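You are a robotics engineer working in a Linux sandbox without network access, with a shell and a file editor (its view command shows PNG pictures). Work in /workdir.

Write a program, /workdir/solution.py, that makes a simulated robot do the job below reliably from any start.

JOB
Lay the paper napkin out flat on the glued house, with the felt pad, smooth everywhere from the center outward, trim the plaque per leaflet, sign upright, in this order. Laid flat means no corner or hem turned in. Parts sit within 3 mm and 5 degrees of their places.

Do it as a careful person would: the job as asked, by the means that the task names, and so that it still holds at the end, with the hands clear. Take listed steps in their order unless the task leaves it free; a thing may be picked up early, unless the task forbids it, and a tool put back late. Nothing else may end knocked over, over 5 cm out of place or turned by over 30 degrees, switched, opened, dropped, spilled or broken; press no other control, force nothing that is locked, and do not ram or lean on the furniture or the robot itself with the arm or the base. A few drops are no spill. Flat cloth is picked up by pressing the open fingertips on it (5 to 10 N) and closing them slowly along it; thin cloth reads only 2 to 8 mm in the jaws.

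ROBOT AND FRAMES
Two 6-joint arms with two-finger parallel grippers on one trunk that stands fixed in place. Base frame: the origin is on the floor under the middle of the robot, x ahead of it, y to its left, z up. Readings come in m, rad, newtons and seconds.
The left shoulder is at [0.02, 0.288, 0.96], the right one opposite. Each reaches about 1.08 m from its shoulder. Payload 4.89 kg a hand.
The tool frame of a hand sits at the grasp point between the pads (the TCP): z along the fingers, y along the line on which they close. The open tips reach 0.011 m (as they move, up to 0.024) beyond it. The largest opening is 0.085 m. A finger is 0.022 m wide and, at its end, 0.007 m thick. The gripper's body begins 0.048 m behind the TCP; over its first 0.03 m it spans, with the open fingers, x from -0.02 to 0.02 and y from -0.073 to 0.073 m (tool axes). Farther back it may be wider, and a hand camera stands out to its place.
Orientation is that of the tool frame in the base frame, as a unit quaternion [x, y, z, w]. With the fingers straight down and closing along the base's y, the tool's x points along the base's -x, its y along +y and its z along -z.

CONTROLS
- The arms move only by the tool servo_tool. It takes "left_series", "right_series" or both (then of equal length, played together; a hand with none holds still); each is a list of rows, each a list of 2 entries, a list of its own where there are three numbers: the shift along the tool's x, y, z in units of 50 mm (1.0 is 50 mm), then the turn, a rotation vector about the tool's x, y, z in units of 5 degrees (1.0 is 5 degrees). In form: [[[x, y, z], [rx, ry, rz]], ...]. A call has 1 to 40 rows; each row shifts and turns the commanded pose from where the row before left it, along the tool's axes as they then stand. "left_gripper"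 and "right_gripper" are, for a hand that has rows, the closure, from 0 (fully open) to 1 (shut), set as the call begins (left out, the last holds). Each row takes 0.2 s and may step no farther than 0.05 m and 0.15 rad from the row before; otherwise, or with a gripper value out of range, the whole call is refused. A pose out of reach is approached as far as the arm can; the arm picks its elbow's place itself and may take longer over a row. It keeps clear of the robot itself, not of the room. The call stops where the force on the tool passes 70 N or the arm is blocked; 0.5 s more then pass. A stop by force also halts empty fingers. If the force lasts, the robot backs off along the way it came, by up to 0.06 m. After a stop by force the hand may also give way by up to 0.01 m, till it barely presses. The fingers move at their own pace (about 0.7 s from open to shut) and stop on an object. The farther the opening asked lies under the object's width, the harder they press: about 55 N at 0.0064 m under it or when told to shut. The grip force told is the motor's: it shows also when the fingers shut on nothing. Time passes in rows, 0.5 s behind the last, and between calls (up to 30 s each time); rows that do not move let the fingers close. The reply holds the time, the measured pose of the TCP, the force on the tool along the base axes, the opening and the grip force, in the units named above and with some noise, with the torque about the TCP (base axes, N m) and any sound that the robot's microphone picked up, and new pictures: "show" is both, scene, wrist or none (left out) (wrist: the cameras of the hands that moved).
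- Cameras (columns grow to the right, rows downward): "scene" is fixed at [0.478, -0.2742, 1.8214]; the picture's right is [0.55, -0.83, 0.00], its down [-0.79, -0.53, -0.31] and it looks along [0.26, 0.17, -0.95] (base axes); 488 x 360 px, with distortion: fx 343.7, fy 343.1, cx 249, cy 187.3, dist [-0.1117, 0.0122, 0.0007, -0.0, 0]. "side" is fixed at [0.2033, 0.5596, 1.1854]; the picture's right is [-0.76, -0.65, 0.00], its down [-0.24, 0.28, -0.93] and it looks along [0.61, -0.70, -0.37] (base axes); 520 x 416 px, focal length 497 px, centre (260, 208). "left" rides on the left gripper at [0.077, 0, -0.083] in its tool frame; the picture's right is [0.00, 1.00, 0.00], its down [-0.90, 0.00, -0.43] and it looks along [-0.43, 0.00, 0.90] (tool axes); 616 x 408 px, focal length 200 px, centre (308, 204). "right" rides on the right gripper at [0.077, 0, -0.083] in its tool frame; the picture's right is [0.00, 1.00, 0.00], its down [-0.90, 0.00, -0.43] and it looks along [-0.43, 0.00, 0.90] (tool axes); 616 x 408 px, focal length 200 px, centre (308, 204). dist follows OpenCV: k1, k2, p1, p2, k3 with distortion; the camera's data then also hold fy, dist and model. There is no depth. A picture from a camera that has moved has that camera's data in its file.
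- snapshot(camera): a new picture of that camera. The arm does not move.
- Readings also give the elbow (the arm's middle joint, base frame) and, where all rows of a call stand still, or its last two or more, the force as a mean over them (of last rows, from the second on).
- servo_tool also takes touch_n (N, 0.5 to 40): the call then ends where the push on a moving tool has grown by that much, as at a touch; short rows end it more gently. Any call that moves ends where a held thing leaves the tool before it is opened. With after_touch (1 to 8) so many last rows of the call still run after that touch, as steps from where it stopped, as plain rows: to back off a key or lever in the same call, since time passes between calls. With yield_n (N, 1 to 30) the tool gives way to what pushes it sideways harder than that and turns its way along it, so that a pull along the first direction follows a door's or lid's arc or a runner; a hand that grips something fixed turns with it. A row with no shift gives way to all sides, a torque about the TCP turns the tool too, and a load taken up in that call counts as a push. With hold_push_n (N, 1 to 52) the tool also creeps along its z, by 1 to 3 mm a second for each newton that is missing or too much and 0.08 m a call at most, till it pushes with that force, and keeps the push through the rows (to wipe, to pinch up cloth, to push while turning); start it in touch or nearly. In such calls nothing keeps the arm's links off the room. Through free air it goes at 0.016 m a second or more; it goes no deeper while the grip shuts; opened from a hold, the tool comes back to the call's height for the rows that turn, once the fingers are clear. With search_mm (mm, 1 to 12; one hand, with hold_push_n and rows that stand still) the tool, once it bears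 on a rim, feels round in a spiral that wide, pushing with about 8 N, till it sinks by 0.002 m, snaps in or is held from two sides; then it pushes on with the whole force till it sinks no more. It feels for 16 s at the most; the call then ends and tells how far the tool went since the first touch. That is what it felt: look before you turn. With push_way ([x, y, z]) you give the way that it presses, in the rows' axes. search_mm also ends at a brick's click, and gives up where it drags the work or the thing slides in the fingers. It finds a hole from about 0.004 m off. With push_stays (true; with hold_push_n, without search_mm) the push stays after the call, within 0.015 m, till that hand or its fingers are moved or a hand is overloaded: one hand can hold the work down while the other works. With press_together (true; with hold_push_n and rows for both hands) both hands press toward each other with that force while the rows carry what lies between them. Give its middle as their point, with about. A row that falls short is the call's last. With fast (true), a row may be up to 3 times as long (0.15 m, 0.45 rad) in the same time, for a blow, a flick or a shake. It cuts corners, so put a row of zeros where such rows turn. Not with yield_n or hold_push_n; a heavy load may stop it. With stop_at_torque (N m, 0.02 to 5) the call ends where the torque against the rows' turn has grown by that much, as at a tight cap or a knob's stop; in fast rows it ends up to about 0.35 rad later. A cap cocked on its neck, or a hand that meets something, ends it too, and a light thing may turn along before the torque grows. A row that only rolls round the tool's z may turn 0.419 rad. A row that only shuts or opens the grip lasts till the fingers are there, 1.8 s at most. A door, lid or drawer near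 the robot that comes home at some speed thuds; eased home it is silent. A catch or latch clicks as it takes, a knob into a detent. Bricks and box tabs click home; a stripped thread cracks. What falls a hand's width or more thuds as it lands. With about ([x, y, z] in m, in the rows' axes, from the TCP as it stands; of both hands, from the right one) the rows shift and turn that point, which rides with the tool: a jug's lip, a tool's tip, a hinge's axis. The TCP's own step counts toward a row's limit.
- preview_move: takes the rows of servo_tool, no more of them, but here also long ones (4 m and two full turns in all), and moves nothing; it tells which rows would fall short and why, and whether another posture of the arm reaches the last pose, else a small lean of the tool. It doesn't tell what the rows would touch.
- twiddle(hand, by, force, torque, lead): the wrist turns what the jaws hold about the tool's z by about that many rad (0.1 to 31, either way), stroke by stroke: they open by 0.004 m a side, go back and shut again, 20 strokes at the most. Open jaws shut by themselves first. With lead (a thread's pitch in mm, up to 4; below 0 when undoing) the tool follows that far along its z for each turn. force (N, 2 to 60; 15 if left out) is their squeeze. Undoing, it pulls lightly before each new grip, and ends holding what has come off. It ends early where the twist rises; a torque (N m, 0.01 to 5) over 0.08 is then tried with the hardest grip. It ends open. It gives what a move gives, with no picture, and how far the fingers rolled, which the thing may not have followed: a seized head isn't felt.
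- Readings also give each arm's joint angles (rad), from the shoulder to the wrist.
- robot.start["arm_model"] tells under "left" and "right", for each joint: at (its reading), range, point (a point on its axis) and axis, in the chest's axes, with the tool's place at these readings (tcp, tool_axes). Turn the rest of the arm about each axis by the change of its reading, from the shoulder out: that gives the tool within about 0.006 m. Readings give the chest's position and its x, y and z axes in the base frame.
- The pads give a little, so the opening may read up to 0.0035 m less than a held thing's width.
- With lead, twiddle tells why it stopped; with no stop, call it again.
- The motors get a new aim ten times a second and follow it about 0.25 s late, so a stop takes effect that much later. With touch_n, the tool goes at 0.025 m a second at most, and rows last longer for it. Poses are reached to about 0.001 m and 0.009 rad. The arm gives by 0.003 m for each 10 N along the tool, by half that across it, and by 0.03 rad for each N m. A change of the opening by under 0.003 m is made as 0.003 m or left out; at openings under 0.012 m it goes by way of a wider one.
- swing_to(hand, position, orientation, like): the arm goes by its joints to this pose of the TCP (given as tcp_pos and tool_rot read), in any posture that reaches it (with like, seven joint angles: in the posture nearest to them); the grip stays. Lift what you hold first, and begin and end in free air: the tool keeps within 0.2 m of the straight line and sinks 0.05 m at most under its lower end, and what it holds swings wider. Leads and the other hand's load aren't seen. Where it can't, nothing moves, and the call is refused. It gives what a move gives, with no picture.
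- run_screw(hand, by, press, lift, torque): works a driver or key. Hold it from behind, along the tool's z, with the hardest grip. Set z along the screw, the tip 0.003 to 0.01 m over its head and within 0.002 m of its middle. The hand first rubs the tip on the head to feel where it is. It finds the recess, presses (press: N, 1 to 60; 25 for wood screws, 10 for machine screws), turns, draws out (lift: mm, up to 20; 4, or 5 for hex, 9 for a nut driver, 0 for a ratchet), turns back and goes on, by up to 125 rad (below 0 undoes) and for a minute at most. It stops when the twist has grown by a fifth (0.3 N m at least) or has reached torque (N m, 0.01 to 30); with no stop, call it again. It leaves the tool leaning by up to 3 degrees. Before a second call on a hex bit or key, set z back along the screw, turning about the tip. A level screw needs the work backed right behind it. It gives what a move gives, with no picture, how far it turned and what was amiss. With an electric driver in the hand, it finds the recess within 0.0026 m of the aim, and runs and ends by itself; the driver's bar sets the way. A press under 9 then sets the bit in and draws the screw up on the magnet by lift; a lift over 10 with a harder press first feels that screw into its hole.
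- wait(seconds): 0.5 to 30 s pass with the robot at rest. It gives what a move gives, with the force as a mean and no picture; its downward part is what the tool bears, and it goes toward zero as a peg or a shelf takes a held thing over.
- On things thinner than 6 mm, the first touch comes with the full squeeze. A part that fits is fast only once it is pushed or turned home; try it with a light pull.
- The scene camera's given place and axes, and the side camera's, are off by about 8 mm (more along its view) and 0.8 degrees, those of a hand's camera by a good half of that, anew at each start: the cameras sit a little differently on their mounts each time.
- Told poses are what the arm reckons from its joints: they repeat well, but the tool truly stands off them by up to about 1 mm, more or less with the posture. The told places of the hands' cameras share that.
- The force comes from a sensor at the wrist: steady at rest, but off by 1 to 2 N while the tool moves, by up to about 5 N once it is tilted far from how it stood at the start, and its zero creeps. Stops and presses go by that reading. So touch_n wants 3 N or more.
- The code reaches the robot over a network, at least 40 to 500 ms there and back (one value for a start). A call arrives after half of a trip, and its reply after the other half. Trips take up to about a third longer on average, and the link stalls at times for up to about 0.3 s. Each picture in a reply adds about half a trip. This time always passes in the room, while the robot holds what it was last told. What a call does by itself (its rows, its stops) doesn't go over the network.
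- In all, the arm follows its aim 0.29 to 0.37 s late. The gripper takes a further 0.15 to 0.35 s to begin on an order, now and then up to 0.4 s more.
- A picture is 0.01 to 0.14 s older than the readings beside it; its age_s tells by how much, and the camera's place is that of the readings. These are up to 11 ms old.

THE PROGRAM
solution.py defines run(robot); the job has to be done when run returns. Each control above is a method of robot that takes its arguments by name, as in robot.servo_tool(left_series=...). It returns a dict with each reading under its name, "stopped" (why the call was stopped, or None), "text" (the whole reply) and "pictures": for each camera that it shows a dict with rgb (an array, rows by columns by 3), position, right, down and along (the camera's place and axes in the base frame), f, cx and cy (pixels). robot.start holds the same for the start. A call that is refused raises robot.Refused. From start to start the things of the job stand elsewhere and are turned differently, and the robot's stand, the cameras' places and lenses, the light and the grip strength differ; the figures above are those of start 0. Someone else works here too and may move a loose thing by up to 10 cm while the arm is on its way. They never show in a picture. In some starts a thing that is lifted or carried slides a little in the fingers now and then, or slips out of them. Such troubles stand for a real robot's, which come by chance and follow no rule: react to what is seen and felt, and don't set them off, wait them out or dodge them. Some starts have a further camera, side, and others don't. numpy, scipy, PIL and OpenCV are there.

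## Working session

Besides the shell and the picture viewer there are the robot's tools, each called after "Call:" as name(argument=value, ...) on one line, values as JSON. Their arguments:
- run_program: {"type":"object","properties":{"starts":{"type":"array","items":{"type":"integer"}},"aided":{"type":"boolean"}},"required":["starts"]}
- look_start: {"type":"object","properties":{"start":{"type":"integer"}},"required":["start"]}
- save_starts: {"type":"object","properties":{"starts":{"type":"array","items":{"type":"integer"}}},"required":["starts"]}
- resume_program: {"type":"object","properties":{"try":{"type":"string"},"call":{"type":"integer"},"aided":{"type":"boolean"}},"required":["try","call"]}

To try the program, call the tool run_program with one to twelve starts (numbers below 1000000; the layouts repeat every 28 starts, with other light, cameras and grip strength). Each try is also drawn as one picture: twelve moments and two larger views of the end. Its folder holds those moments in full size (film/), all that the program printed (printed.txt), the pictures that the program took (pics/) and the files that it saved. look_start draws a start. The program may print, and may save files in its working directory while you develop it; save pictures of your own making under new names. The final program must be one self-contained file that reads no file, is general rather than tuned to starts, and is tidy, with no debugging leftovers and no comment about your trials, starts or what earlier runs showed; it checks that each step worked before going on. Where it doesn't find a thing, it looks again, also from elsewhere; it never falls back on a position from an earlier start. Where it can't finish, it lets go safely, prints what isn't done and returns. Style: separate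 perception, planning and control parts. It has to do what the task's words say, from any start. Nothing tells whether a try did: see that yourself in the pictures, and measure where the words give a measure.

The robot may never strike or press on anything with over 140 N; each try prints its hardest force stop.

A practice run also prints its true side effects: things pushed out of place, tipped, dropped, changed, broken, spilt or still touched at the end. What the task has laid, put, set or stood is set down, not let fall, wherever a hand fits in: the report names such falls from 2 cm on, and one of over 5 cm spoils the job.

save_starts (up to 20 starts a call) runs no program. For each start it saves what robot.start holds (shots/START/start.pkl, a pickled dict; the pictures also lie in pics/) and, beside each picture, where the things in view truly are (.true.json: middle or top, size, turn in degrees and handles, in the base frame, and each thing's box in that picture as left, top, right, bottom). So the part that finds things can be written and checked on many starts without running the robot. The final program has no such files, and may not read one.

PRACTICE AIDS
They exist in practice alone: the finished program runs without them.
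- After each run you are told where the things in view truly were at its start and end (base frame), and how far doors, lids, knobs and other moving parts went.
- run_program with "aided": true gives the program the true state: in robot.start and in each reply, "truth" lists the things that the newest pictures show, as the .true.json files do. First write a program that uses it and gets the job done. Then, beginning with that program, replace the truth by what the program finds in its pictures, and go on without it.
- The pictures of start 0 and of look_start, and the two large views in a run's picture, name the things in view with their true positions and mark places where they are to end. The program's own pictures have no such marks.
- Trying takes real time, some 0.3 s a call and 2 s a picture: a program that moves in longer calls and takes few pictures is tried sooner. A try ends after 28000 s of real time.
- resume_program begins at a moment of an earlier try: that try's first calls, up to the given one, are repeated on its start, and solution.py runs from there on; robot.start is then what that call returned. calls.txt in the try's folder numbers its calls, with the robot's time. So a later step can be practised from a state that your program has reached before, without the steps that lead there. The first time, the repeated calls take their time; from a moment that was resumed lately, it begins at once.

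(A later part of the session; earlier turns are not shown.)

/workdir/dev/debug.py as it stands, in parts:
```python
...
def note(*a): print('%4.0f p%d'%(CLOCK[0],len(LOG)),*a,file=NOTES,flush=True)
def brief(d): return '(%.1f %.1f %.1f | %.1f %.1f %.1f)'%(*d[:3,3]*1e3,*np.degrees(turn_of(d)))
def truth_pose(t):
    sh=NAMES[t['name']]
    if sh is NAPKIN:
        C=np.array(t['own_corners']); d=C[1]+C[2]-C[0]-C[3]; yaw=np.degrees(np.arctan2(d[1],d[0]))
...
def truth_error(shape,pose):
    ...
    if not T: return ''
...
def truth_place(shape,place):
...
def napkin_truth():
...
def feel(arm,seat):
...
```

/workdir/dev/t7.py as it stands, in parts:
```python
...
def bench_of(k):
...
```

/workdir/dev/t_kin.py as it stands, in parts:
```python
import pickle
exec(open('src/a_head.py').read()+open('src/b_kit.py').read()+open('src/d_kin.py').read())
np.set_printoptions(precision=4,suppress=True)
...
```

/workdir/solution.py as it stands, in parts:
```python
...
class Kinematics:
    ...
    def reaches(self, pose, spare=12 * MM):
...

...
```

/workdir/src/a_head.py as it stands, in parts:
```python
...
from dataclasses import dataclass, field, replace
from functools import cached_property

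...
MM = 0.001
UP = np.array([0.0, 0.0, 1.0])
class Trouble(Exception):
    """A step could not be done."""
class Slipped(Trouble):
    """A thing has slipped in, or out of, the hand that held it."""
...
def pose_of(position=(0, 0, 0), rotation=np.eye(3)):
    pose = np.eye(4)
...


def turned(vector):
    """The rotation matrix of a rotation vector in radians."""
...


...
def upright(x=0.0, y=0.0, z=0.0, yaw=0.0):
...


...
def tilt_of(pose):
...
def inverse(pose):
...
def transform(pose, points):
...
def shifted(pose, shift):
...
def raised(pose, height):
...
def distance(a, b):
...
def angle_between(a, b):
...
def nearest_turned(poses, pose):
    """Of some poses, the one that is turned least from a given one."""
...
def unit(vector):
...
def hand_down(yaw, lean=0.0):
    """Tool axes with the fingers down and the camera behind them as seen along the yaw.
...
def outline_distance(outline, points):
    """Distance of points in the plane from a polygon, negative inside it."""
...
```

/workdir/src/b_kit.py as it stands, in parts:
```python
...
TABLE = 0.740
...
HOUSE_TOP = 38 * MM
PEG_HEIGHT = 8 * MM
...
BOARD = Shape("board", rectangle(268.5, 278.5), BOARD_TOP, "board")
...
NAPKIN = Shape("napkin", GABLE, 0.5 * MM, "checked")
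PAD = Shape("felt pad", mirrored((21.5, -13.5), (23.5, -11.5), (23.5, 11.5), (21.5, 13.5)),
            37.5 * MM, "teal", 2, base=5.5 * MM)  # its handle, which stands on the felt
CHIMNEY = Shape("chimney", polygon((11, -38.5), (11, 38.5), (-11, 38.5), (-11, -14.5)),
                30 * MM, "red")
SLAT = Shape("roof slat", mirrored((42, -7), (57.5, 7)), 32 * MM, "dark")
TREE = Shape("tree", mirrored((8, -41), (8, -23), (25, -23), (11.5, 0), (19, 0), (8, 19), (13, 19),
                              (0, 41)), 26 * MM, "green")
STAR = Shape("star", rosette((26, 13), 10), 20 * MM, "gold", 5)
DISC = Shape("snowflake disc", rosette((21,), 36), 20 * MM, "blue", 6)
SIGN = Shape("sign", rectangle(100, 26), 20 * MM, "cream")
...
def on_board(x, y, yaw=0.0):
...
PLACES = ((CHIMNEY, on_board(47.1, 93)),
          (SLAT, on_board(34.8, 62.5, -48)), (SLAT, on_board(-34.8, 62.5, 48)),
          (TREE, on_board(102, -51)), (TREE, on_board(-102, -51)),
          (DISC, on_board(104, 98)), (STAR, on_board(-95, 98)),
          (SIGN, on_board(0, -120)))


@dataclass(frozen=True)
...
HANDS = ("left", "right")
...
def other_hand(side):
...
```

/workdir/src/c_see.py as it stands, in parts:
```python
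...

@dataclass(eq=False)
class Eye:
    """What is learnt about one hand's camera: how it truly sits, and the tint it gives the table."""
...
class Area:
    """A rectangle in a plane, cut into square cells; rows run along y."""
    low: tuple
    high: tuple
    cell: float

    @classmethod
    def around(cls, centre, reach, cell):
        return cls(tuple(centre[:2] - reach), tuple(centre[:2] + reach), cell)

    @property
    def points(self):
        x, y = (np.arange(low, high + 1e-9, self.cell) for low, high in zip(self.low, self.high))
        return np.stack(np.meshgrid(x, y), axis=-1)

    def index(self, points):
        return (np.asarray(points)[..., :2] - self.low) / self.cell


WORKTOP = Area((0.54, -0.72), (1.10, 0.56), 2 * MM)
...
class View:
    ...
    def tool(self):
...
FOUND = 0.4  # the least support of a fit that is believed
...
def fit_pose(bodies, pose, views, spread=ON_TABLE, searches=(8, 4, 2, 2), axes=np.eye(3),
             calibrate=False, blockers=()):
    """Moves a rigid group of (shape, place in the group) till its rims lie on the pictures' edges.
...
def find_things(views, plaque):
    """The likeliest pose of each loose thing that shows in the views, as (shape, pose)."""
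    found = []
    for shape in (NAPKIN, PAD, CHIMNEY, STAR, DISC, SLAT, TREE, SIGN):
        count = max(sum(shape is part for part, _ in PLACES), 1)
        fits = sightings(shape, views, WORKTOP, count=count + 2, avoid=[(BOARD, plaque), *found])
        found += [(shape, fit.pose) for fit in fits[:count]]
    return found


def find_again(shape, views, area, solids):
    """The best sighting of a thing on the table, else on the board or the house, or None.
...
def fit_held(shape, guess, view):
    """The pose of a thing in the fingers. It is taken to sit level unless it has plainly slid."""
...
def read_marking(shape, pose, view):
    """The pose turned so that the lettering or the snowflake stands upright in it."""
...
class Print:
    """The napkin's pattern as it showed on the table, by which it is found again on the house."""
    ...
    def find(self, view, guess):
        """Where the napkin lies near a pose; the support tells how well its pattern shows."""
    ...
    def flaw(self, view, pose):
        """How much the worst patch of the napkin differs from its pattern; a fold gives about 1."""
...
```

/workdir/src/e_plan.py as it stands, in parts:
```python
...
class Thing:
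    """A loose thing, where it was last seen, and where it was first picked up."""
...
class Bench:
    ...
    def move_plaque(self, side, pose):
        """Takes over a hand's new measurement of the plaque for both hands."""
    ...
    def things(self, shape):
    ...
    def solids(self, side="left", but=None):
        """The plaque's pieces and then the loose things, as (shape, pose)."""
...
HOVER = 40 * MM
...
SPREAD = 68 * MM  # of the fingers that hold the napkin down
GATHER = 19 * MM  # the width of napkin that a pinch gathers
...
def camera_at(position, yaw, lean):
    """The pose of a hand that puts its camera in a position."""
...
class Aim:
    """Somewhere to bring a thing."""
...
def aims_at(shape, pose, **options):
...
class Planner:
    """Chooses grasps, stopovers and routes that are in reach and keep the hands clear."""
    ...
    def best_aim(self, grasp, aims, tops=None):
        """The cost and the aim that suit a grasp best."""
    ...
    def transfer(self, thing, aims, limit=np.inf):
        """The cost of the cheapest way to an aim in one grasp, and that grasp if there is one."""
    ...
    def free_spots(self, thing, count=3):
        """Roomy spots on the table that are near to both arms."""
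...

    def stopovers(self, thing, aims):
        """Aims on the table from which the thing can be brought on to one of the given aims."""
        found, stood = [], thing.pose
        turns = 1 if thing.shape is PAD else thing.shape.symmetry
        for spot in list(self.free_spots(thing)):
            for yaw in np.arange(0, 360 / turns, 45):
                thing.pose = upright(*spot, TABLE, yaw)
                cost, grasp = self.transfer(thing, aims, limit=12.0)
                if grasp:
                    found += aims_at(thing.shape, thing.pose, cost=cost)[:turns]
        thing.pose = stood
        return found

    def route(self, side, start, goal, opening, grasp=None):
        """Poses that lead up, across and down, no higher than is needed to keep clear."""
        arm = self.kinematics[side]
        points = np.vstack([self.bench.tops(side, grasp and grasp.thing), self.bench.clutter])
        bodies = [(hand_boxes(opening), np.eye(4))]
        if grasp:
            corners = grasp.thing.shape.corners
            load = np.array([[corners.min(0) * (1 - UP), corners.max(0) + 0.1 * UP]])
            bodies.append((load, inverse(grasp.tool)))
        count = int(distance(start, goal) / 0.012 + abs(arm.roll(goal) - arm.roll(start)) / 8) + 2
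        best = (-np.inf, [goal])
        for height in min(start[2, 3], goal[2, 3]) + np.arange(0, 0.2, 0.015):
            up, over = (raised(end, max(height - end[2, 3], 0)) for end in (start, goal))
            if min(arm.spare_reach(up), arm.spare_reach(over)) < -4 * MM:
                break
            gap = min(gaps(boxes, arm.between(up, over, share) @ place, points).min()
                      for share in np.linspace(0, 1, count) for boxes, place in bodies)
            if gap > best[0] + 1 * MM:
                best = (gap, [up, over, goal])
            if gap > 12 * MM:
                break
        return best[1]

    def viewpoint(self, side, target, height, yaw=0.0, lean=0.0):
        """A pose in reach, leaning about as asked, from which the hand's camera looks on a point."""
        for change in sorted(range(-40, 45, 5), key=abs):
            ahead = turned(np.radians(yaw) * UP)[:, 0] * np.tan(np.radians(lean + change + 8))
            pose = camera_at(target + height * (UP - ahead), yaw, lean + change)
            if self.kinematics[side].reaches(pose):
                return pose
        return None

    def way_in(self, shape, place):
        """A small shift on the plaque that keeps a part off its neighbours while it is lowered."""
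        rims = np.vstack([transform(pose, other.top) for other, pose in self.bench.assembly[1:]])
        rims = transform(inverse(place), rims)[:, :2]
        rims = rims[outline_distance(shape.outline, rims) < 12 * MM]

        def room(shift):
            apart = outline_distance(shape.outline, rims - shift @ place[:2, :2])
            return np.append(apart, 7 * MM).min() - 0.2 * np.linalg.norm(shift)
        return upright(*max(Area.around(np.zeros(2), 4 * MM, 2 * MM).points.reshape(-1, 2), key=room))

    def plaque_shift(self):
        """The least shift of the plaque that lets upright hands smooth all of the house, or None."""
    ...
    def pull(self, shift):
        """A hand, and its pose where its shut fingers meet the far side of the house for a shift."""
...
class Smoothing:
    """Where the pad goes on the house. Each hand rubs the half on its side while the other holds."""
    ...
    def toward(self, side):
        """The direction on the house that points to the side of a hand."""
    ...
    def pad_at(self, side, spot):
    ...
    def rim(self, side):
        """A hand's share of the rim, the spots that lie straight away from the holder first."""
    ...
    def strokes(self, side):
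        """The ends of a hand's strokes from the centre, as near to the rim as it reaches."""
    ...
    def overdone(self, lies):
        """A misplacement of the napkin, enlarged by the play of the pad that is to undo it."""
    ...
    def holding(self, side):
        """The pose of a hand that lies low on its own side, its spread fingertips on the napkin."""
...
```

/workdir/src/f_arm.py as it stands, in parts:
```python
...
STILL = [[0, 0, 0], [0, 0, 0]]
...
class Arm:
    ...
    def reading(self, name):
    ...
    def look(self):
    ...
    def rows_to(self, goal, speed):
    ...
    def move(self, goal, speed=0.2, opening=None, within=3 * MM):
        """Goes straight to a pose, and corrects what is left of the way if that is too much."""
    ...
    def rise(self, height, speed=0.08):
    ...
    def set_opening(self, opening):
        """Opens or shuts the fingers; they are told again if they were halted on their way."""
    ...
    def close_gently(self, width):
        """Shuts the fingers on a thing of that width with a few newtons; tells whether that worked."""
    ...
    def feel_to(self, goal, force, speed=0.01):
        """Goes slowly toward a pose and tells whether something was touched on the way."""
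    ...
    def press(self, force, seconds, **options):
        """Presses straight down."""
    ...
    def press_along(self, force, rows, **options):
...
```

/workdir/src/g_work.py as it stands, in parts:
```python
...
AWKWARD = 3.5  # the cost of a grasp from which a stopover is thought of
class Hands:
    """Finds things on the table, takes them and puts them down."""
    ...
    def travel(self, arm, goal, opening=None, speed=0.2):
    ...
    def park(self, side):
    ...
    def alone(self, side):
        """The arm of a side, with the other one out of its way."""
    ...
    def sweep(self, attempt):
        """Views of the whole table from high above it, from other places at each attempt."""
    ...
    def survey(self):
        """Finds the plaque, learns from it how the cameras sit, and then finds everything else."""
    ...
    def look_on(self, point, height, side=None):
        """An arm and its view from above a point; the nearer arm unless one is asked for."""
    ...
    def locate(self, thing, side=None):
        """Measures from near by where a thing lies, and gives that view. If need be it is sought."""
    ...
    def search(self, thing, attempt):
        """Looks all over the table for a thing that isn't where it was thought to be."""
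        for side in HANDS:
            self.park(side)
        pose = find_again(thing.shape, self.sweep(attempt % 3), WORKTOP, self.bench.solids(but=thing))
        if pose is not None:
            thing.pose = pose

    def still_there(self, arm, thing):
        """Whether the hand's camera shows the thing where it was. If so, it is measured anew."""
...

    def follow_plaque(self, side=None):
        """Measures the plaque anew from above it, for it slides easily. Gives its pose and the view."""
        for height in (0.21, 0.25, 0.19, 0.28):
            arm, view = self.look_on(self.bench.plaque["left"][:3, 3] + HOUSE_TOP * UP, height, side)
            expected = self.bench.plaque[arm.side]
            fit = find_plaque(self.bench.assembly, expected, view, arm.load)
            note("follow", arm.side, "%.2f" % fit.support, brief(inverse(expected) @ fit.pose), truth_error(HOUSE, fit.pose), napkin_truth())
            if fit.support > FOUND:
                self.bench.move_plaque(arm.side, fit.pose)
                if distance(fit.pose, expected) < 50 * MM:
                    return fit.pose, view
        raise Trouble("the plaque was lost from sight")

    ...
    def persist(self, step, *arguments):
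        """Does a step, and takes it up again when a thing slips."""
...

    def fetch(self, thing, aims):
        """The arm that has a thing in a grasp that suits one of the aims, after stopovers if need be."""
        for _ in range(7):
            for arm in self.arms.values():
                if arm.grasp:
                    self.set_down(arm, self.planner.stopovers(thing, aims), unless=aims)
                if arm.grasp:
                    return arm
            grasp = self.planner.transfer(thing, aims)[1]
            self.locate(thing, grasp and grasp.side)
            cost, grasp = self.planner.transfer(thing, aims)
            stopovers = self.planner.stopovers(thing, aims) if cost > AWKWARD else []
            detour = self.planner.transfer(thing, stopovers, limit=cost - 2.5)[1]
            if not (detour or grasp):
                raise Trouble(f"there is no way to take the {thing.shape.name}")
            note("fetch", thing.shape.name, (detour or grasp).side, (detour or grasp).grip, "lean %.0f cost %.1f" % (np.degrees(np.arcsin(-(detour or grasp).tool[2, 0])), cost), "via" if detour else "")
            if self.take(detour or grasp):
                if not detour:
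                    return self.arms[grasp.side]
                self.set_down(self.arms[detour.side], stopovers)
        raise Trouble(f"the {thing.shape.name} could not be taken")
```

```bash
cd /workdir
python3 - <<'E'
def sub(f,a,b,n=1):
    s=open(f).read(); assert s.count(a)>=1,(f,a); open(f,'w').write(s.replace(a,b) if n==0 else s.replace(a,b,n))
f='src/g_work.py'
s=open(f).read(); i=s.index('    def fetch(self, thing, aims):')
s=s[:i]+'''    def fetch(self, thing, aims):
        """The arm that has a thing in a grasp that suits one of the aims, after stopovers if need be."""
        for _ in range(7):
            for arm in self.arms.values():
                if arm.grasp and self.planner.best_aim(arm.grasp, aims)[0] < AWKWARD:
                    return arm
                if arm.grasp:
                    self.set_down(arm, self.planner.stopovers(thing, aims))
            grasp = self.planner.transfer(thing, aims)[1]
            self.locate(thing, grasp and grasp.side)
            cost, direct = self.planner.transfer(thing, aims)
            stopovers = self.planner.stopovers(thing, aims) if cost > AWKWARD else []
            grasp = self.planner.transfer(thing, stopovers, limit=cost - 2.5)[1] or direct
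            if not grasp:
                raise Trouble(f"there is no way to take the {thing.shape.name}")
            note("fetch", thing.shape.name, grasp.side, grasp.grip, "lean %.0f cost %.1f" % (np.degrees(np.arcsin(-grasp.tool[2, 0])), cost), "" if grasp is direct else "via")
            if self.take(grasp) and grasp is direct:
                return self.arms[grasp.side]
        raise Trouble(f"the {thing.shape.name} could not be taken")

    def take(self, grasp):
        """Takes a thing and lifts it a little. False if it has moved or wasn't caught."""
        arm, thing = self.alone(grasp.side), grasp.thing
        above = thing.shape.height - grasp.grip.tips * MM + 12 * MM
        self.travel(arm, raised(thing.pose @ grasp.tool, above), grasp.opening, 0.15)
        if self.still_there(arm, thing):
            arm.move(raised(thing.pose @ grasp.tool, above - 6 * MM), 0.03)
            down = not arm.feel_to(thing.pose @ grasp.tool, 6, 0.025)
            if down and self.still_there(arm, thing) and self.grip(arm, grasp):
                if thing.origin is None:
                    thing.origin = thing.pose
                arm.rise(15 * MM, 0.05)
                self.check_hold(arm)
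                return True
        self.let_go(arm, grasp)
        return False

    def grip(self, arm, grasp):
        """Shuts the fingers. In a light grasp they then have to come to rest on the pad's rim."""
        if not grasp.light:
            arm.set_opening(0)
        elif arm.close_gently(grasp.grip.width * MM):
            arm.press(6, 1.4)
        note("grip", arm.opening, arm.squeeze, feel(arm, grasp.thing.pose @ grasp.tool))
        grasp.tool = inverse(grasp.thing.pose) @ arm.pose
        arm.grasp = grasp
        return arm.holds and (arm.holds_lightly or not grasp.light)

    def check_hold(self, arm):
        """Measures how the thing sits in the fingers, and gives the view that shows it."""
        view, grasp = arm.look(), arm.grasp
        fit = fit_held(grasp.thing.shape, view.tool @ inverse(grasp.tool), view)
        note("  true", truth_error(grasp.thing.shape, fit.pose))
        if fit.support > FOUND:
            grasp.tool = inverse(fit.pose) @ view.tool
        return view

    def let_go(self, arm, grasp):
        arm.grasp = None
        arm.set_opening(grasp.opening)
        arm.rise(HOVER)

    def set_down(self, arm, aims):
        """Sets the thing in hand on the table, at the aim that suits its grasp best."""
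        grasp = arm.grasp
        cost, aim = self.planner.best_aim(grasp, aims)
        if cost == np.inf:
            raise Trouble(f"there is nowhere to put the {grasp.thing.shape.name}")
        self.travel(arm, raised(aim.pose @ grasp.tool, 15 * MM), speed=0.12)
        self.check_hold(arm)
        arm.move(raised(aim.pose @ grasp.tool, 6 * MM), 0.04)
        arm.feel_to(raised(aim.pose @ grasp.tool, -10 * MM), 4)
        grasp.thing.pose = aim.pose
        self.let_go(arm, grasp)

    def withdraw(self):
        """Lowers whatever is still held till it rests, lets it go, and brings both hands clear."""
        for arm in self.arms.values() if self.planner else ():
            grasp = arm.grasp
            with suppress(Trouble):
                if grasp and grasp.thing.shape is not NAPKIN:
                    self.set_down(arm, self.planner.resting_places(grasp.thing))
            with suppress(Trouble):
                if arm.grasp:
                    arm.grasp = None
                    arm.feel_to(raised(arm.pose, TABLE - arm.pose[2, 3]), 4, 0.025)
                    self.let_go(arm, grasp)
            with suppress(Trouble):
                self.park(arm.side)


'''
s=s.replace('''        pose = find_again(thing.shape, self.sweep(attempt % 3), WORKTOP, self.bench.solids(but=thing))
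''','''        pose = find_again(thing.shape, self.sweep(attempt % 3), WORKTOP, self.bench.solids())
''')
open(f,'w').write(s)
sub('src/f_arm.py','''    @property
    def load(self):''','''    @property
    def holds_lightly(self):
        return self.opening < (self.grasp.grip.width + 0.8) * MM and self.squeeze < 9

    @property
    def load(self):''')
f='src/e_plan.py'
s=open(f).read(); i=s.index('    def viewpoint('); j=s.index('    def way_in(')
s=s[:i]+s[j:]
s=s.replace('''@dataclass(eq=False)
class Grasp:''','''def viewpoint(arm, target, height, yaw=0.0, lean=0.0):
    """A pose in an arm's reach, leaning about as asked, from which its camera looks on a point."""
    for change in sorted(range(-40, 45, 5), key=abs):
        ahead = turned(np.radians(yaw) * UP)[:, 0] * np.tan(np.radians(lean + change + 8))
        pose = camera_at(target + height * (UP - ahead), yaw, lean + change)
        if arm.reaches(pose):
            return pose
    return None


@dataclass(eq=False)
class Grasp:''')
i=s.index('    def stopovers('); j=s.index('    def route(')
s=s[:i]+'''    def resting_places(self, thing):
        """Aims on free parts of the table, turned in every way."""
        return [Aim(upright(*spot, TABLE, yaw))
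                for spot in self.free_spots(thing) for yaw in range(0, 360, 45)]

    def stopovers(self, thing, aims):
        """Aims on the table from which the thing can be brought on to one of the given aims."""
        found, stood = [], thing.pose
        for place in self.resting_places(thing):
            thing.pose = place.pose
            cost, grasp = self.transfer(thing, aims, limit=12.0)
            if grasp:
                found.append(replace(place, cost=cost))
        thing.pose = stood
        return found

'''+s[j:]
open(f,'w').write(s)
sub('src/b_kit.py','''          (SIGN, on_board(0, -120)))
''','''          (SIGN, on_board(0, -120)))
LOOSE = (NAPKIN, PAD, CHIMNEY, STAR, DISC, SLAT, SLAT, TREE, TREE, SIGN)  # the plainest first
''')
sub('src/c_see.py','''    for shape in (NAPKIN, PAD, CHIMNEY, STAR, DISC, SLAT, TREE, SIGN):
        count = max(sum(shape is part for part, _ in PLACES), 1)
''','''    for shape in dict.fromkeys(LOOSE):
        count = LOOSE.count(shape)
''')
E
cat > src/h_paper.py <<'E'
RUB = 4    # N, on the pad
HOLD = 6   # N, on the fingers that hold the napkin meanwhile
TRUE = 2.5 * MM  # how far a corner of the napkin may be from that of the house


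class Paperer:
    """Lays the napkin on the house and smooths it."""

    def __init__(self, hands):
        self.hands, self.bench, self.planner = hands, hands.bench, hands.planner
        self.plan = Smoothing(self.bench, self.planner.kinematics)
        (self.napkin,), (self.pad,) = self.bench.things(NAPKIN), self.bench.things(PAD)
        self.print = None
        self.lies = np.eye(4)  # the napkin's pose on the house
        self.flat = False

    @property
    def misfit(self):
        """How far the napkin's worst corner is from that of the house."""
        return np.linalg.norm(transform(self.lies, NAPKIN.corners) - NAPKIN.corners, axis=1).max()

    def inspect(self, side=None):
        """Measures how the napkin lies on the house, from a second place if it looks creased."""
        for height in (0.21, 0.24):
            plaque, view = self.hands.follow_plaque(side, height)
            top = raised(plaque, HOUSE_TOP)
            fit = self.print.find(view, top)
            self.napkin.pose, self.lies = fit.pose, inverse(top) @ fit.pose
            self.flat = fit.support > 0.5 and self.print.flaw(view, fit.pose) < 0.7
            note("PRINT", "%.2f flaw %.2f" % (fit.support, self.print.flaw(view, fit.pose)), brief(self.lies), "misfit %.1f" % (self.misfit / MM))
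            if self.flat:
                break
        return fit.support > 0.35

    # ---- Laying

    def lay(self):
        """Lays the napkin, and lays it anew if it comes to lie askew or creased."""
        for _ in range(4):
            self.draw_in()
            side = self.hands.persist(self.spread)
            self.bench.loose.remove(self.napkin)
            if not self.inspect(side):
                self.bench.loose.append(self.napkin)
            elif self.flat and self.misfit < 20 * MM:
                return self.draw_in()
        raise Trouble("the napkin doesn't come to lie flat on the house")

    def draw_in(self):
        """Draws the plaque a little nearer if upright hands don't reach all of the house."""
        for _ in range(3):
            shift = self.planner.plaque_shift()
            if shift is None:
                return
            side, touching = self.planner.pull(shift)
            arm, clear = self.hands.alone(side), -12 * MM * unit(shift)
            self.hands.travel(arm, raised(shifted(touching, clear), HOVER), opening=0.0)
            if not arm.feel_to(shifted(touching, clear), 4, 0.025):
                arm.feel_to(shifted(touching, shift), 25, 0.015)
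                note("draw", shift / MM, feel(arm, shifted(touching, shift)))
                arm.move(shifted(arm.pose, clear / 2), 0.03)
            arm.rise(HOVER)
            self.hands.follow_plaque(side)

    def spread(self):
        """Lifts the napkin by its tip and draws it over the house. Gives the side that did it."""
        grasp, (lifted, *way) = self.pick_up()
        arm = self.hands.arms[grasp.side]
        for pose, speed in zip((lifted, *way[:-1]), (0.1, 0.1, 0.05, 0.05)):
            arm.move(pose, speed)
        arm.move(way[-1], 0.05, within=0.7 * MM)
        arm.feel_to(raised(way[-1], -18 * MM), 3)
        arm.press(4, 0.6)
        arm.grasp = None
        for opening in (GATHER / 2, GATHER):
            arm.press(4, 0.6, opening=opening)
        arm.rise(HOVER, 0.05)
        return arm.side

    def pick_up(self):
        """Pinches the napkin, wherever it lies. Gives the grasp and the way onto the house."""
        for _ in range(5):
            on_table = self.napkin in self.bench.loose
            if on_table:
                view = self.hands.locate(self.napkin, "left")
                self.print = self.print or Print(view, self.napkin.pose)
            grasp, way = self.planner.pinch(self.napkin)
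            if self.pinch(self.hands.alone(grasp.side), grasp, on_table):
                if not on_table:
                    self.bench.loose.append(self.napkin)
                return grasp, way
        raise Trouble("the napkin could not be picked up")

    def pinch(self, arm, grasp, on_table):
        """Gathers a fold of the napkin between the fingertips; tells whether they have it."""
        self.hands.travel(arm, raised(self.napkin.pose @ grasp.tool, 45 * MM), GATHER, 0.15)
        for height in (9 * MM, 6 * MM):
            if on_table and not self.hands.still_there(arm, self.napkin):
                arm.rise(HOVER)
                return False
            arm.move(raised(self.napkin.pose @ grasp.tool, height), 0.05, within=0.7 * MM)
        arm.feel_to(raised(self.napkin.pose @ grasp.tool, -10 * MM), 3)
        arm.press(5, 1.2)
        for opening in (GATHER * 2 / 3, GATHER / 3, 0):
            arm.press(5, 0.6, opening=opening)
        arm.grasp = grasp
        note("pinch", arm.side, arm.opening, feel(arm, self.napkin.pose @ grasp.tool))
        if not arm.holds:
            self.hands.let_go(arm, grasp)
        return arm.grasp is not None

    # ---- Smoothing

    def smooth(self):
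        """Pats the middle down, rubs each half from the centre outward, and puts the pad back."""
        dabs = self.plan.dabs("left")
        for side in HANDS:
            self.hands.persist(self.smooth_half, side, dabs, self.plan.strokes(side))
        self.hands.persist(self.put_pad_back)
        self.inspect()
        if not self.flat or self.misfit > 2 * TRUE:
            raise Trouble("the napkin didn't stay flat and in place")

    def smooth_half(self, side, dabs, strokes):
        """One hand's turn with the pad. Spots are struck off the two lists as they are done."""
        arm = self.hands.fetch(self.pad, self.plan.aims(side))
        if dabs:
            self.true_up(arm)
            self.pat(arm, dabs)
        self.true_up(arm)
        if strokes:
            self.rub(arm, strokes)
            self.true_up(arm)

    def put_pad_back(self):
        aims = [Aim(self.pad.origin)]
        self.hands.set_down(self.hands.fetch(self.pad, aims), aims)

    def hand_at(self, arm, spot):
        """The pose of the hand when the pad in it rests on a spot of the house."""
        pad = self.plan.pad_at(arm.side, spot)
        return nearest_turned([pad @ turn @ arm.grasp.tool for turn in PAD.turns],
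                              pose_of(rotation=hand_down(0)))

    def bring_over(self, arm):
        self.hands.travel(arm, raised(self.hand_at(arm, self.plan.CENTRE), HOVER), speed=0.12)
        self.hands.check_hold(arm)

    def touch_down(self, arm, pose, hop):
        """Comes down on the napkin from a little above, and makes sure that the pad isn't wedged."""
        arm.move(raised(pose, hop), 0.1)
        arm.move(raised(pose, 3 * MM), 0.05)
        arm.press(RUB, 1.4)
        if not arm.holds_lightly:
            arm.grasp.light = False
            arm.rise(hop)
            raise Slipped("the felt pad has jammed in the fingers")

    def true_up(self, arm):
        """Shifts the napkin under the pad till it matches the house."""
        for _ in range(5):
            if not self.inspect(arm.side):
                raise Trouble("the napkin has come off the house")
            if self.misfit < TRUE:
                return
            self.bring_over(arm)
            plaque, end = self.bench.plaque[arm.side], self.hand_at(arm, self.plan.CENTRE)
            start = plaque @ self.plan.overdone(self.lies) @ inverse(plaque) @ end
            self.touch_down(arm, start, 25 * MM)
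            arm.press_along(RUB, arm.rows_to(end @ inverse(start) @ arm.pose, 0.004) + [STILL] * 2)
            note("shift", feel(arm, end), arm.squeeze)
            arm.rise(25 * MM)

    def pat(self, arm, spots):
        self.bring_over(arm)
        while spots:
            self.touch_down(arm, self.hand_at(arm, spots[0]), 20 * MM)
            note("dab", spots[0] / MM, feel(arm, self.hand_at(arm, spots[0])), arm.squeeze)
            spots.pop(0)
            arm.rise(20 * MM)

    def rub(self, arm, ends):
        """Strokes from the centre to each end while the other hand keeps the napkin from sliding."""
        holder = self.hands.arms[other_hand(arm.side)]
        self.bring_over(arm)
        aside = raised(self.hand_at(arm, self.plan.CENTRE + 0.07 * self.plan.toward(arm.side)), HOVER)
        arm.move(aside, 0.1)
        try:
            self.hold_down(holder)
            while ends:
                self.stroke(arm, ends[0])
                note("stroke", ends[0] / MM, np.array(holder.reading("ft_force")), holder.look() and napkin_truth())
                ends.pop(0)
            arm.move(aside, 0.1)
        finally:
            holder.rise(HOVER, 0.05)
            self.hands.park(holder.side)

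    def hold_down(self, arm):
        pose = self.plan.holding(arm.side)
        self.hands.travel(arm, raised(pose, HOVER), SPREAD, 0.15)
        arm.move(raised(pose, 7 * MM), 0.05, within=1 * MM)
        if not arm.feel_to(raised(pose, -10 * MM), 4):
            raise Trouble("the holding hand doesn't meet the house")
        arm.press(HOLD, 1.0, push_stays=True)
        note("hold", feel(arm, pose))

    def stroke(self, arm, end):
        for _ in range(3):
            start, finish = self.hand_at(arm, self.plan.CENTRE), self.hand_at(arm, end)
            self.touch_down(arm, start, 15 * MM)
            goal = shifted(arm.pose, (finish - arm.pose)[:3, 3] * (1 - UP))
            arm.press_along(RUB, arm.rows_to(goal, 0.022))
            short = distance(arm.pose, goal)
            note("   ", feel(arm, finish), arm.squeeze)
            arm.rise(15 * MM)
            if short < 8 * MM:
                return
        raise Trouble("a stroke of the pad doesn't get to the rim")


E
cat > src/i_trim.py <<'E'
class Trimmer:
    """Pushes the trimmings onto their pegs."""

    def __init__(self, hands):
        self.hands, self.bench, self.planner = hands, hands.bench, hands.planner

    def aims(self, shape, place, side="left"):
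        return aims_at(shape, self.bench.plaque[side] @ place)

    def fit(self, shape, place):
        """Puts the handiest part of a shape in a place, and looks whether it sits there."""
        aims = self.aims(shape, place)
        thing = min(self.bench.things(shape), key=lambda thing: self.planner.transfer(thing, aims)[0])
        for _ in range(3):
            side = self.hands.persist(self.push_on, thing, place)
            if side and self.sits(shape, place, side):
                self.bench.loose.remove(thing)
                self.bench.fitted.append((shape, place))
                return
        raise Trouble(f"the {shape.name} doesn't go into its place")

    def sits(self, shape, place, side):
        """Whether a part is seen in its place, from one height or another."""
        for height in (0.21, 0.17):
            plaque, view = self.hands.follow_plaque(side, height)
            fit = fit_pose([(shape, np.eye(4))], plaque @ place, [view], searches=(6, 4, 2, 2))
            pose = read_marking(SIGN, fit.pose, view) if shape is SIGN else fit.pose
            note("FITTED", shape.name, "%.2f" % fit.support, brief(inverse(plaque @ place) @ pose), truth_place(shape, place))
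            if (fit.support > FOUND and distance(pose, plaque @ place) < 3 * MM
                    and angle_between(pose, plaque @ place) < 5):
                return True
        return False

    def push_on(self, thing, place):
        """Gives the side of the hand that got the part home; else it is laid aside for a new grasp."""
        arm = self.hands.fetch(thing, self.aims(thing.shape, place))
        for _ in range(3):
            if self.insert(arm, place):
                thing.pose = self.bench.plaque[arm.side] @ place
                self.hands.let_go(arm, arm.grasp)
                return arm.side
            arm.rise(HOVER, 0.04)
            self.hands.follow_plaque(arm.side)
        self.hands.set_down(arm, self.planner.stopovers(thing, self.aims(thing.shape, place)))
        return None

    def seat(self, arm, place, planned):
        """The pose of the hand when the part in it is in a place, turned about as planned."""
        aims = self.aims(arm.grasp.thing.shape, place, arm.side)
        return nearest_turned([aim.pose for aim in aims], planned) @ arm.grasp.tool

    def insert(self, arm, place):
        """Lowers the part in hand onto its pegs and presses it home; tells whether it went."""
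        shape = arm.grasp.thing.shape
        planned = self.planner.best_aim(arm.grasp, self.aims(shape, place, arm.side))[1].pose
        beside = self.planner.way_in(shape, place) @ place
        self.hands.travel(arm, raised(self.seat(arm, beside, planned), HOVER), speed=0.12)
        view = self.hands.check_hold(arm)
        plaque = fit_pose(self.bench.assembly, self.bench.plaque[arm.side], [view], searches=(8, 4, 2, 2), blockers=arm.load)
        note("near", "%.2f" % plaque.support, brief(inverse(self.bench.plaque[arm.side]) @ plaque.pose))
        seat, above = self.seat(arm, place, planned), self.seat(arm, beside, planned)
        arm.move(raised(above, HOVER - 4 * MM), 0.03, within=1 * MM)
        if arm.feel_to(raised(above, PEG_HEIGHT + 5 * MM), 4, 0.02):
            note("bump", feel(arm, seat))
            return False
        arm.move(raised(seat, PEG_HEIGHT + 4 * MM), 0.02, within=0.5 * MM)
        arm.feel_to(seat, 4)
        note("touch", feel(arm, seat))
        for search in ({}, {"search_mm": 4}):
            arm.press(12, 1.6, **search)
            note("press", search, feel(arm, seat))
            if arm.pose[2, 3] < seat[2, 3] + 4 * MM:
                arm.press(3, 1.0)
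                return True
        return False


E
cat > src/j_run.py <<'E'
def run(robot):
    """Does the steps of the job in their order, and tells which are left if one of them fails."""
    hands = Hands(robot)
    left = ["laying the napkin", "smoothing it", *(f"fitting the {shape.name}" for shape, _ in PLACES)]
    try:
        hands.survey()
        paperer, trimmer = Paperer(hands), Trimmer(hands)
        steps = [paperer.lay, paperer.smooth, *(partial(trimmer.fit, *place) for place in PLACES)]
        for step in steps:
            step()
            left.pop(0)
    except Trouble as trouble:
        print(f"Stopped: {trouble}. Not done: {', '.join(left)}.")
        note("TROUBLE", trouble)
    else:
        print("The napkin is laid and smoothed, and the plaque is trimmed.")
    hands.withdraw()
E
python3 - <<'E'
def sub(f,a,b,n=1):
    s=open(f).read(); assert s.count(a)>=1,(f,a); open(f,'w').write(s.replace(a,b) if n==0 else s.replace(a,b,n))
sub('src/a_head.py','from functools import cached_property','from functools import cached_property, partial')
sub('src/g_work.py','''    def follow_plaque(self, side=None):''','''    def follow_plaque(self, side=None, height=0.21):''')
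sub('src/g_work.py','''        for height in (0.21, 0.25, 0.19, 0.28):
            arm, view = self.look_on(self.bench.plaque["left"][:3, 3] + HOUSE_TOP * UP, height, side)
''','''        for higher in (0, 0.03, -0.02, 0.06):
            top = self.bench.plaque["left"][:3, 3] + HOUSE_TOP * UP
            arm, view = self.look_on(top, height + higher, side)
''')
E
cat > dev/mk.sh <<'E'
#!/bin/bash
# mk.sh [MAIN] : development build
cd /workdir && cat src/[a-y]_*.py $1 dev/debug.py > solution.py && python3 -c "import solution" && echo built
E
dev/mk.sh
cat > dev/t9.py <<'E'
exec(open('dev/t7.py').read().split("if __name__")[0])
for k in range(28):
    t=time.time(); B,T=bench_of(k); pl=Planner(B,K); N=Thing(NAPKIN,truth_pose(T['paper napkin'])); B.loose.append(N); out=''
    for phase in (0,1):
      for _ in range(3):
        s=pl.plaque_shift()
        if s is None: break
        side,p=pl.pull(s); B.move_plaque('left',shifted(B.plaque['left'],s)); P=B.plaque['left']
        g=[(outline_distance(BOARD.outline,transform(inverse(P)@t.pose,t.shape.top)[:,:2]).min()*1e3,t.shape.name[:4]) for t in B.loose]
        out+='shift %d %d (%d) %s lean%.0f gap %.0f %s '%(*np.round(s[:2]*1e3),np.linalg.norm(B.drawn)*1e3,side[0],180-tilt_of(p),*min(g))
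      if not phase: g,d=pl.pinch(N); out+='pinch %s %.0f '%(g.side[0],g.cost); B.loose.remove(N)
    sm=Smoothing(B,K); pad=[t for t in B.loose if t.shape is PAD][0]; home=pad.pose
    cut=max(np.linalg.norm(np.array(sm.rim(h))-sm.strokes(h),axis=1).max() for h in HANDS)*1e3
    L=sm.aims('left'); c,g=pl.transfer(pad,L); out+=' n%d/%d/%d cut%.0f L %.1f'%(len(sm.dabs('left')),len(sm.strokes('left')),len(sm.strokes('right')),cut,c)
    R=sm.aims('right'); st=pl.stopovers(pad,R); c,a=pl.best_aim(g,st); out+=' put %.1f'%c; pad.pose=a.pose
    c,g=pl.transfer(pad,R); H=[Aim(home)]; out+=' R %.1f home %.1f'%(c,pl.best_aim(g,H)[0]); c,a=pl.best_aim(g,pl.stopovers(pad,H)); out+=' via %.1f'%c
    print(k,out,all(K[h].reaches(sm.holding(h)) for h in HANDS),'%.0fs'%(time.time()-t))
E
python3 dev/t9.py
```

```text
built
0 shift -30 0 (30) r lean8 gap 7 napk pinch l 6  n11/7/8 cut0 L 0.0 put 0.0 R 0.0 home inf via 0.1 True 2s
1 pinch l 2  n11/7/8 cut0 L 0.0 put 0.0 R 0.0 home inf via 0.1 True 2s
2 shift -22 4 (22) l lean16 gap 10 napk pinch l 0  n11/9/6 cut0 L 0.0 put 0.0 R 0.0 home inf via 0.1 True 2s
3 pinch l 0  n11/8/7 cut0 L 0.0 put 0.0 R 0.0 home inf via 0.0 True 2s
4 pinch l 2  n11/7/8 cut0 L 0.0 put 0.0 R 0.0 home inf via 0.1 True 2s
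5 pinch l 0  n11/8/7 cut0 L 0.0 put 0.0 R 0.0 home inf via 0.1 True 2s
6 pinch l 0  n11/8/7 cut0 L 0.1 put 0.0 R 0.0 home inf via 0.1 True 2s
7 shift -38 20 (42) r lean0 gap 16 napk pinch l 0  n8/7/8 cut0 L 0.1 put 0.0 R 0.0 home inf via 0.1 True 2s
8 pinch l 0  n11/7/8 cut0 L 0.1 put 0.0 R 0.0 home inf via 0.1 True 2s
9 shift -14 6 (15) r lean12 gap 11 sign pinch l 0  n11/8/7 cut0 L 0.1 put 0.0 R 0.0 home inf via 0.1 True 3s
10 shift -22 8 (23) r lean12 gap 23 napk pinch l 0  n11/8/7 cut0 L 0.1 put 0.0 R 0.0 home inf via 0.1 True 3s
11 pinch l 2  n11/7/8 cut0 L 0.1 put 0.0 R 0.0 home inf via 0.1 True 2s
12 pinch l 0  n11/8/7 cut0 L 0.0 put 0.0 R 0.0 home inf via 0.0 True 2s
13 pinch l 0  n11/8/7 cut0 L 0.1 put 0.0 R 0.0 home inf via 0.1 True 2s
14 shift -24 2 (24) r lean16 gap 12 napk pinch l 6  n11/7/8 cut0 L 0.0 put 0.0 R 0.0 home inf via 0.1 True 3s
15 shift -40 12 (41) r lean12 gap 13 napk pinch l 6  n11/7/8 cut0 L 0.1 put 0.0 R 0.0 home inf via 0.1 True 3s
16 pinch l 0  n11/8/7 cut0 L 0.0 put 0.0 R 0.0 home inf via 0.0 True 2s
17 pinch l 0  n11/7/8 cut0 L 0.0 put 0.0 R 0.0 home inf via 0.1 True 2s
18 pinch l 0  n11/7/8 cut0 L 0.1 put 0.0 R 0.0 home inf via 0.1 True 2s
19 shift -6 2 (6) r lean8 gap 28 napk pinch l 2  n11/8/7 cut0 L 0.1 put 0.0 R 0.0 home inf via 0.1 True 2s
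20 pinch l 2  n11/8/7 cut0 L 0.0 put 0.0 R 0.0 home inf via 0.1 True 2s
21 pinch l 0  n11/8/7 cut0 L 0.1 put 0.0 R 0.0 home inf via 0.1 True 2s
22 pinch l 0  n11/8/7 cut0 L 0.1 put 0.0 R 0.0 home 0.1 via 0.1 True 2s
23 pinch l 0  n11/8/7 cut0 L 0.1 put 0.0 R 0.0 home inf via 0.1 True 2s
24 pinch l 0  n11/7/8 cut0 L 0.1 put 0.0 R 0.0 home inf via 0.1 True 2s
25 shift -36 14 (38) r lean12 gap 11 napk pinch l 6  n11/7/8 cut0 L 0.1 put 0.0 R 0.0 home inf via 0.1 True 3s
26 shift -8 -8 (11) l lean0 gap 17 roof pinch l 4  n11/7/8 cut0 L 0.0 put 0.0 R 0.0 home inf via 0.0 True 2s
27 pinch l 0  n11/7/8 cut0 L 0.0 put 0.0 R 0.0 home inf via 0.1 True 1s
```

Call:
run_program(starts=[15], aided=true)

```text
start 15: the program ran to its end; ended at 747 s after 479 calls; force stops 0; side effects: none; picture: runs/061_start15/film.png
truly, at the start (base frame, m): paper napkin middle [0.782, 0.172, 0.741], its own corners [[0.714, 0.226, 0.74], [0.714, 0.118, 0.74], [0.822, 0.118, 0.74], [0.823, 0.226, 0.741]], 100% lying open; glued house top [0.844, -0.041, 0.778], turned -90.0 degrees; felt pad middle [0.951, 0.247, 0.759], turned -100.0 degrees; plaque middle [0.856, -0.041, 0.759], turned -90.0 degrees; roof slat middle [0.921, -0.246, 0.756], turned 162.0 degrees; roof slat middle [0.69, -0.347, 0.756], turned -89.0 degrees; chimney middle [0.871, -0.495, 0.755], turned 178.0 degrees; flat tree middle [0.754, -0.36, 0.753], turned -1.0 degrees; flat tree middle [0.9, -0.328, 0.753], turned 83.0 degrees; star middle [0.799, -0.24, 0.75], turned -163.0 degrees; snowflake disc middle [0.743, 0.271, 0.75], turned -21.0 degrees; noel sign middle [0.766, -0.538, 0.75], turned -13.0 degrees; gold tree middle [0.727, 0.357, 0.772], turned 180.0 degrees; tiny house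 middle [0.727, 0.425, 0.773], turned -84.0 degrees
truly, at the end (base frame, m): paper napkin middle [0.805, -0.027, 0.779], its own corners [[0.74, 0.026, 0.779], [0.746, -0.075, 0.791], [0.843, -0.077, 0.782], [0.841, 0.02, 0.785]], 93% lying open; glued house top [0.81, -0.028, 0.778], turned -88.0 degrees; felt pad middle [0.714, 0.172, 0.759], turned -178.0 degrees; plaque middle [0.822, -0.027, 0.759], turned -88.0 degrees; roof slat middle [0.921, -0.246, 0.756], turned 162.0 degrees; roof slat middle [0.69, -0.347, 0.756], turned -89.0 degrees; chimney middle [0.871, -0.495, 0.755], turned 178.0 degrees; flat tree middle [0.754, -0.36, 0.753], turned -1.0 degrees; flat tree middle [0.9, -0.328, 0.753], turned 83.0 degrees; star middle [0.799, -0.24, 0.75], turned -163.0 degrees; snowflake disc middle [0.743, 0.271, 0.75], turned -21.0 degrees; noel sign middle [0.766, -0.538, 0.75], turned -13.0 degrees; tiny house middle [0.727, 0.425, 0.773], turned -84.0 degrees; favor base middle [0.725, 0.53, 0.753], turned -90.0 degrees; gold tree middle [0.727, 0.357, 0.772], turned 180.0 degrees
Stopped: the felt pad could not be taken. Not done: smoothing it, fitting the chimney, fitting the roof slat, fitting the roof slat, fitting the tree, fitting the tree, fitting the snowflake disc, fitting the star, fitting the sign.
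```

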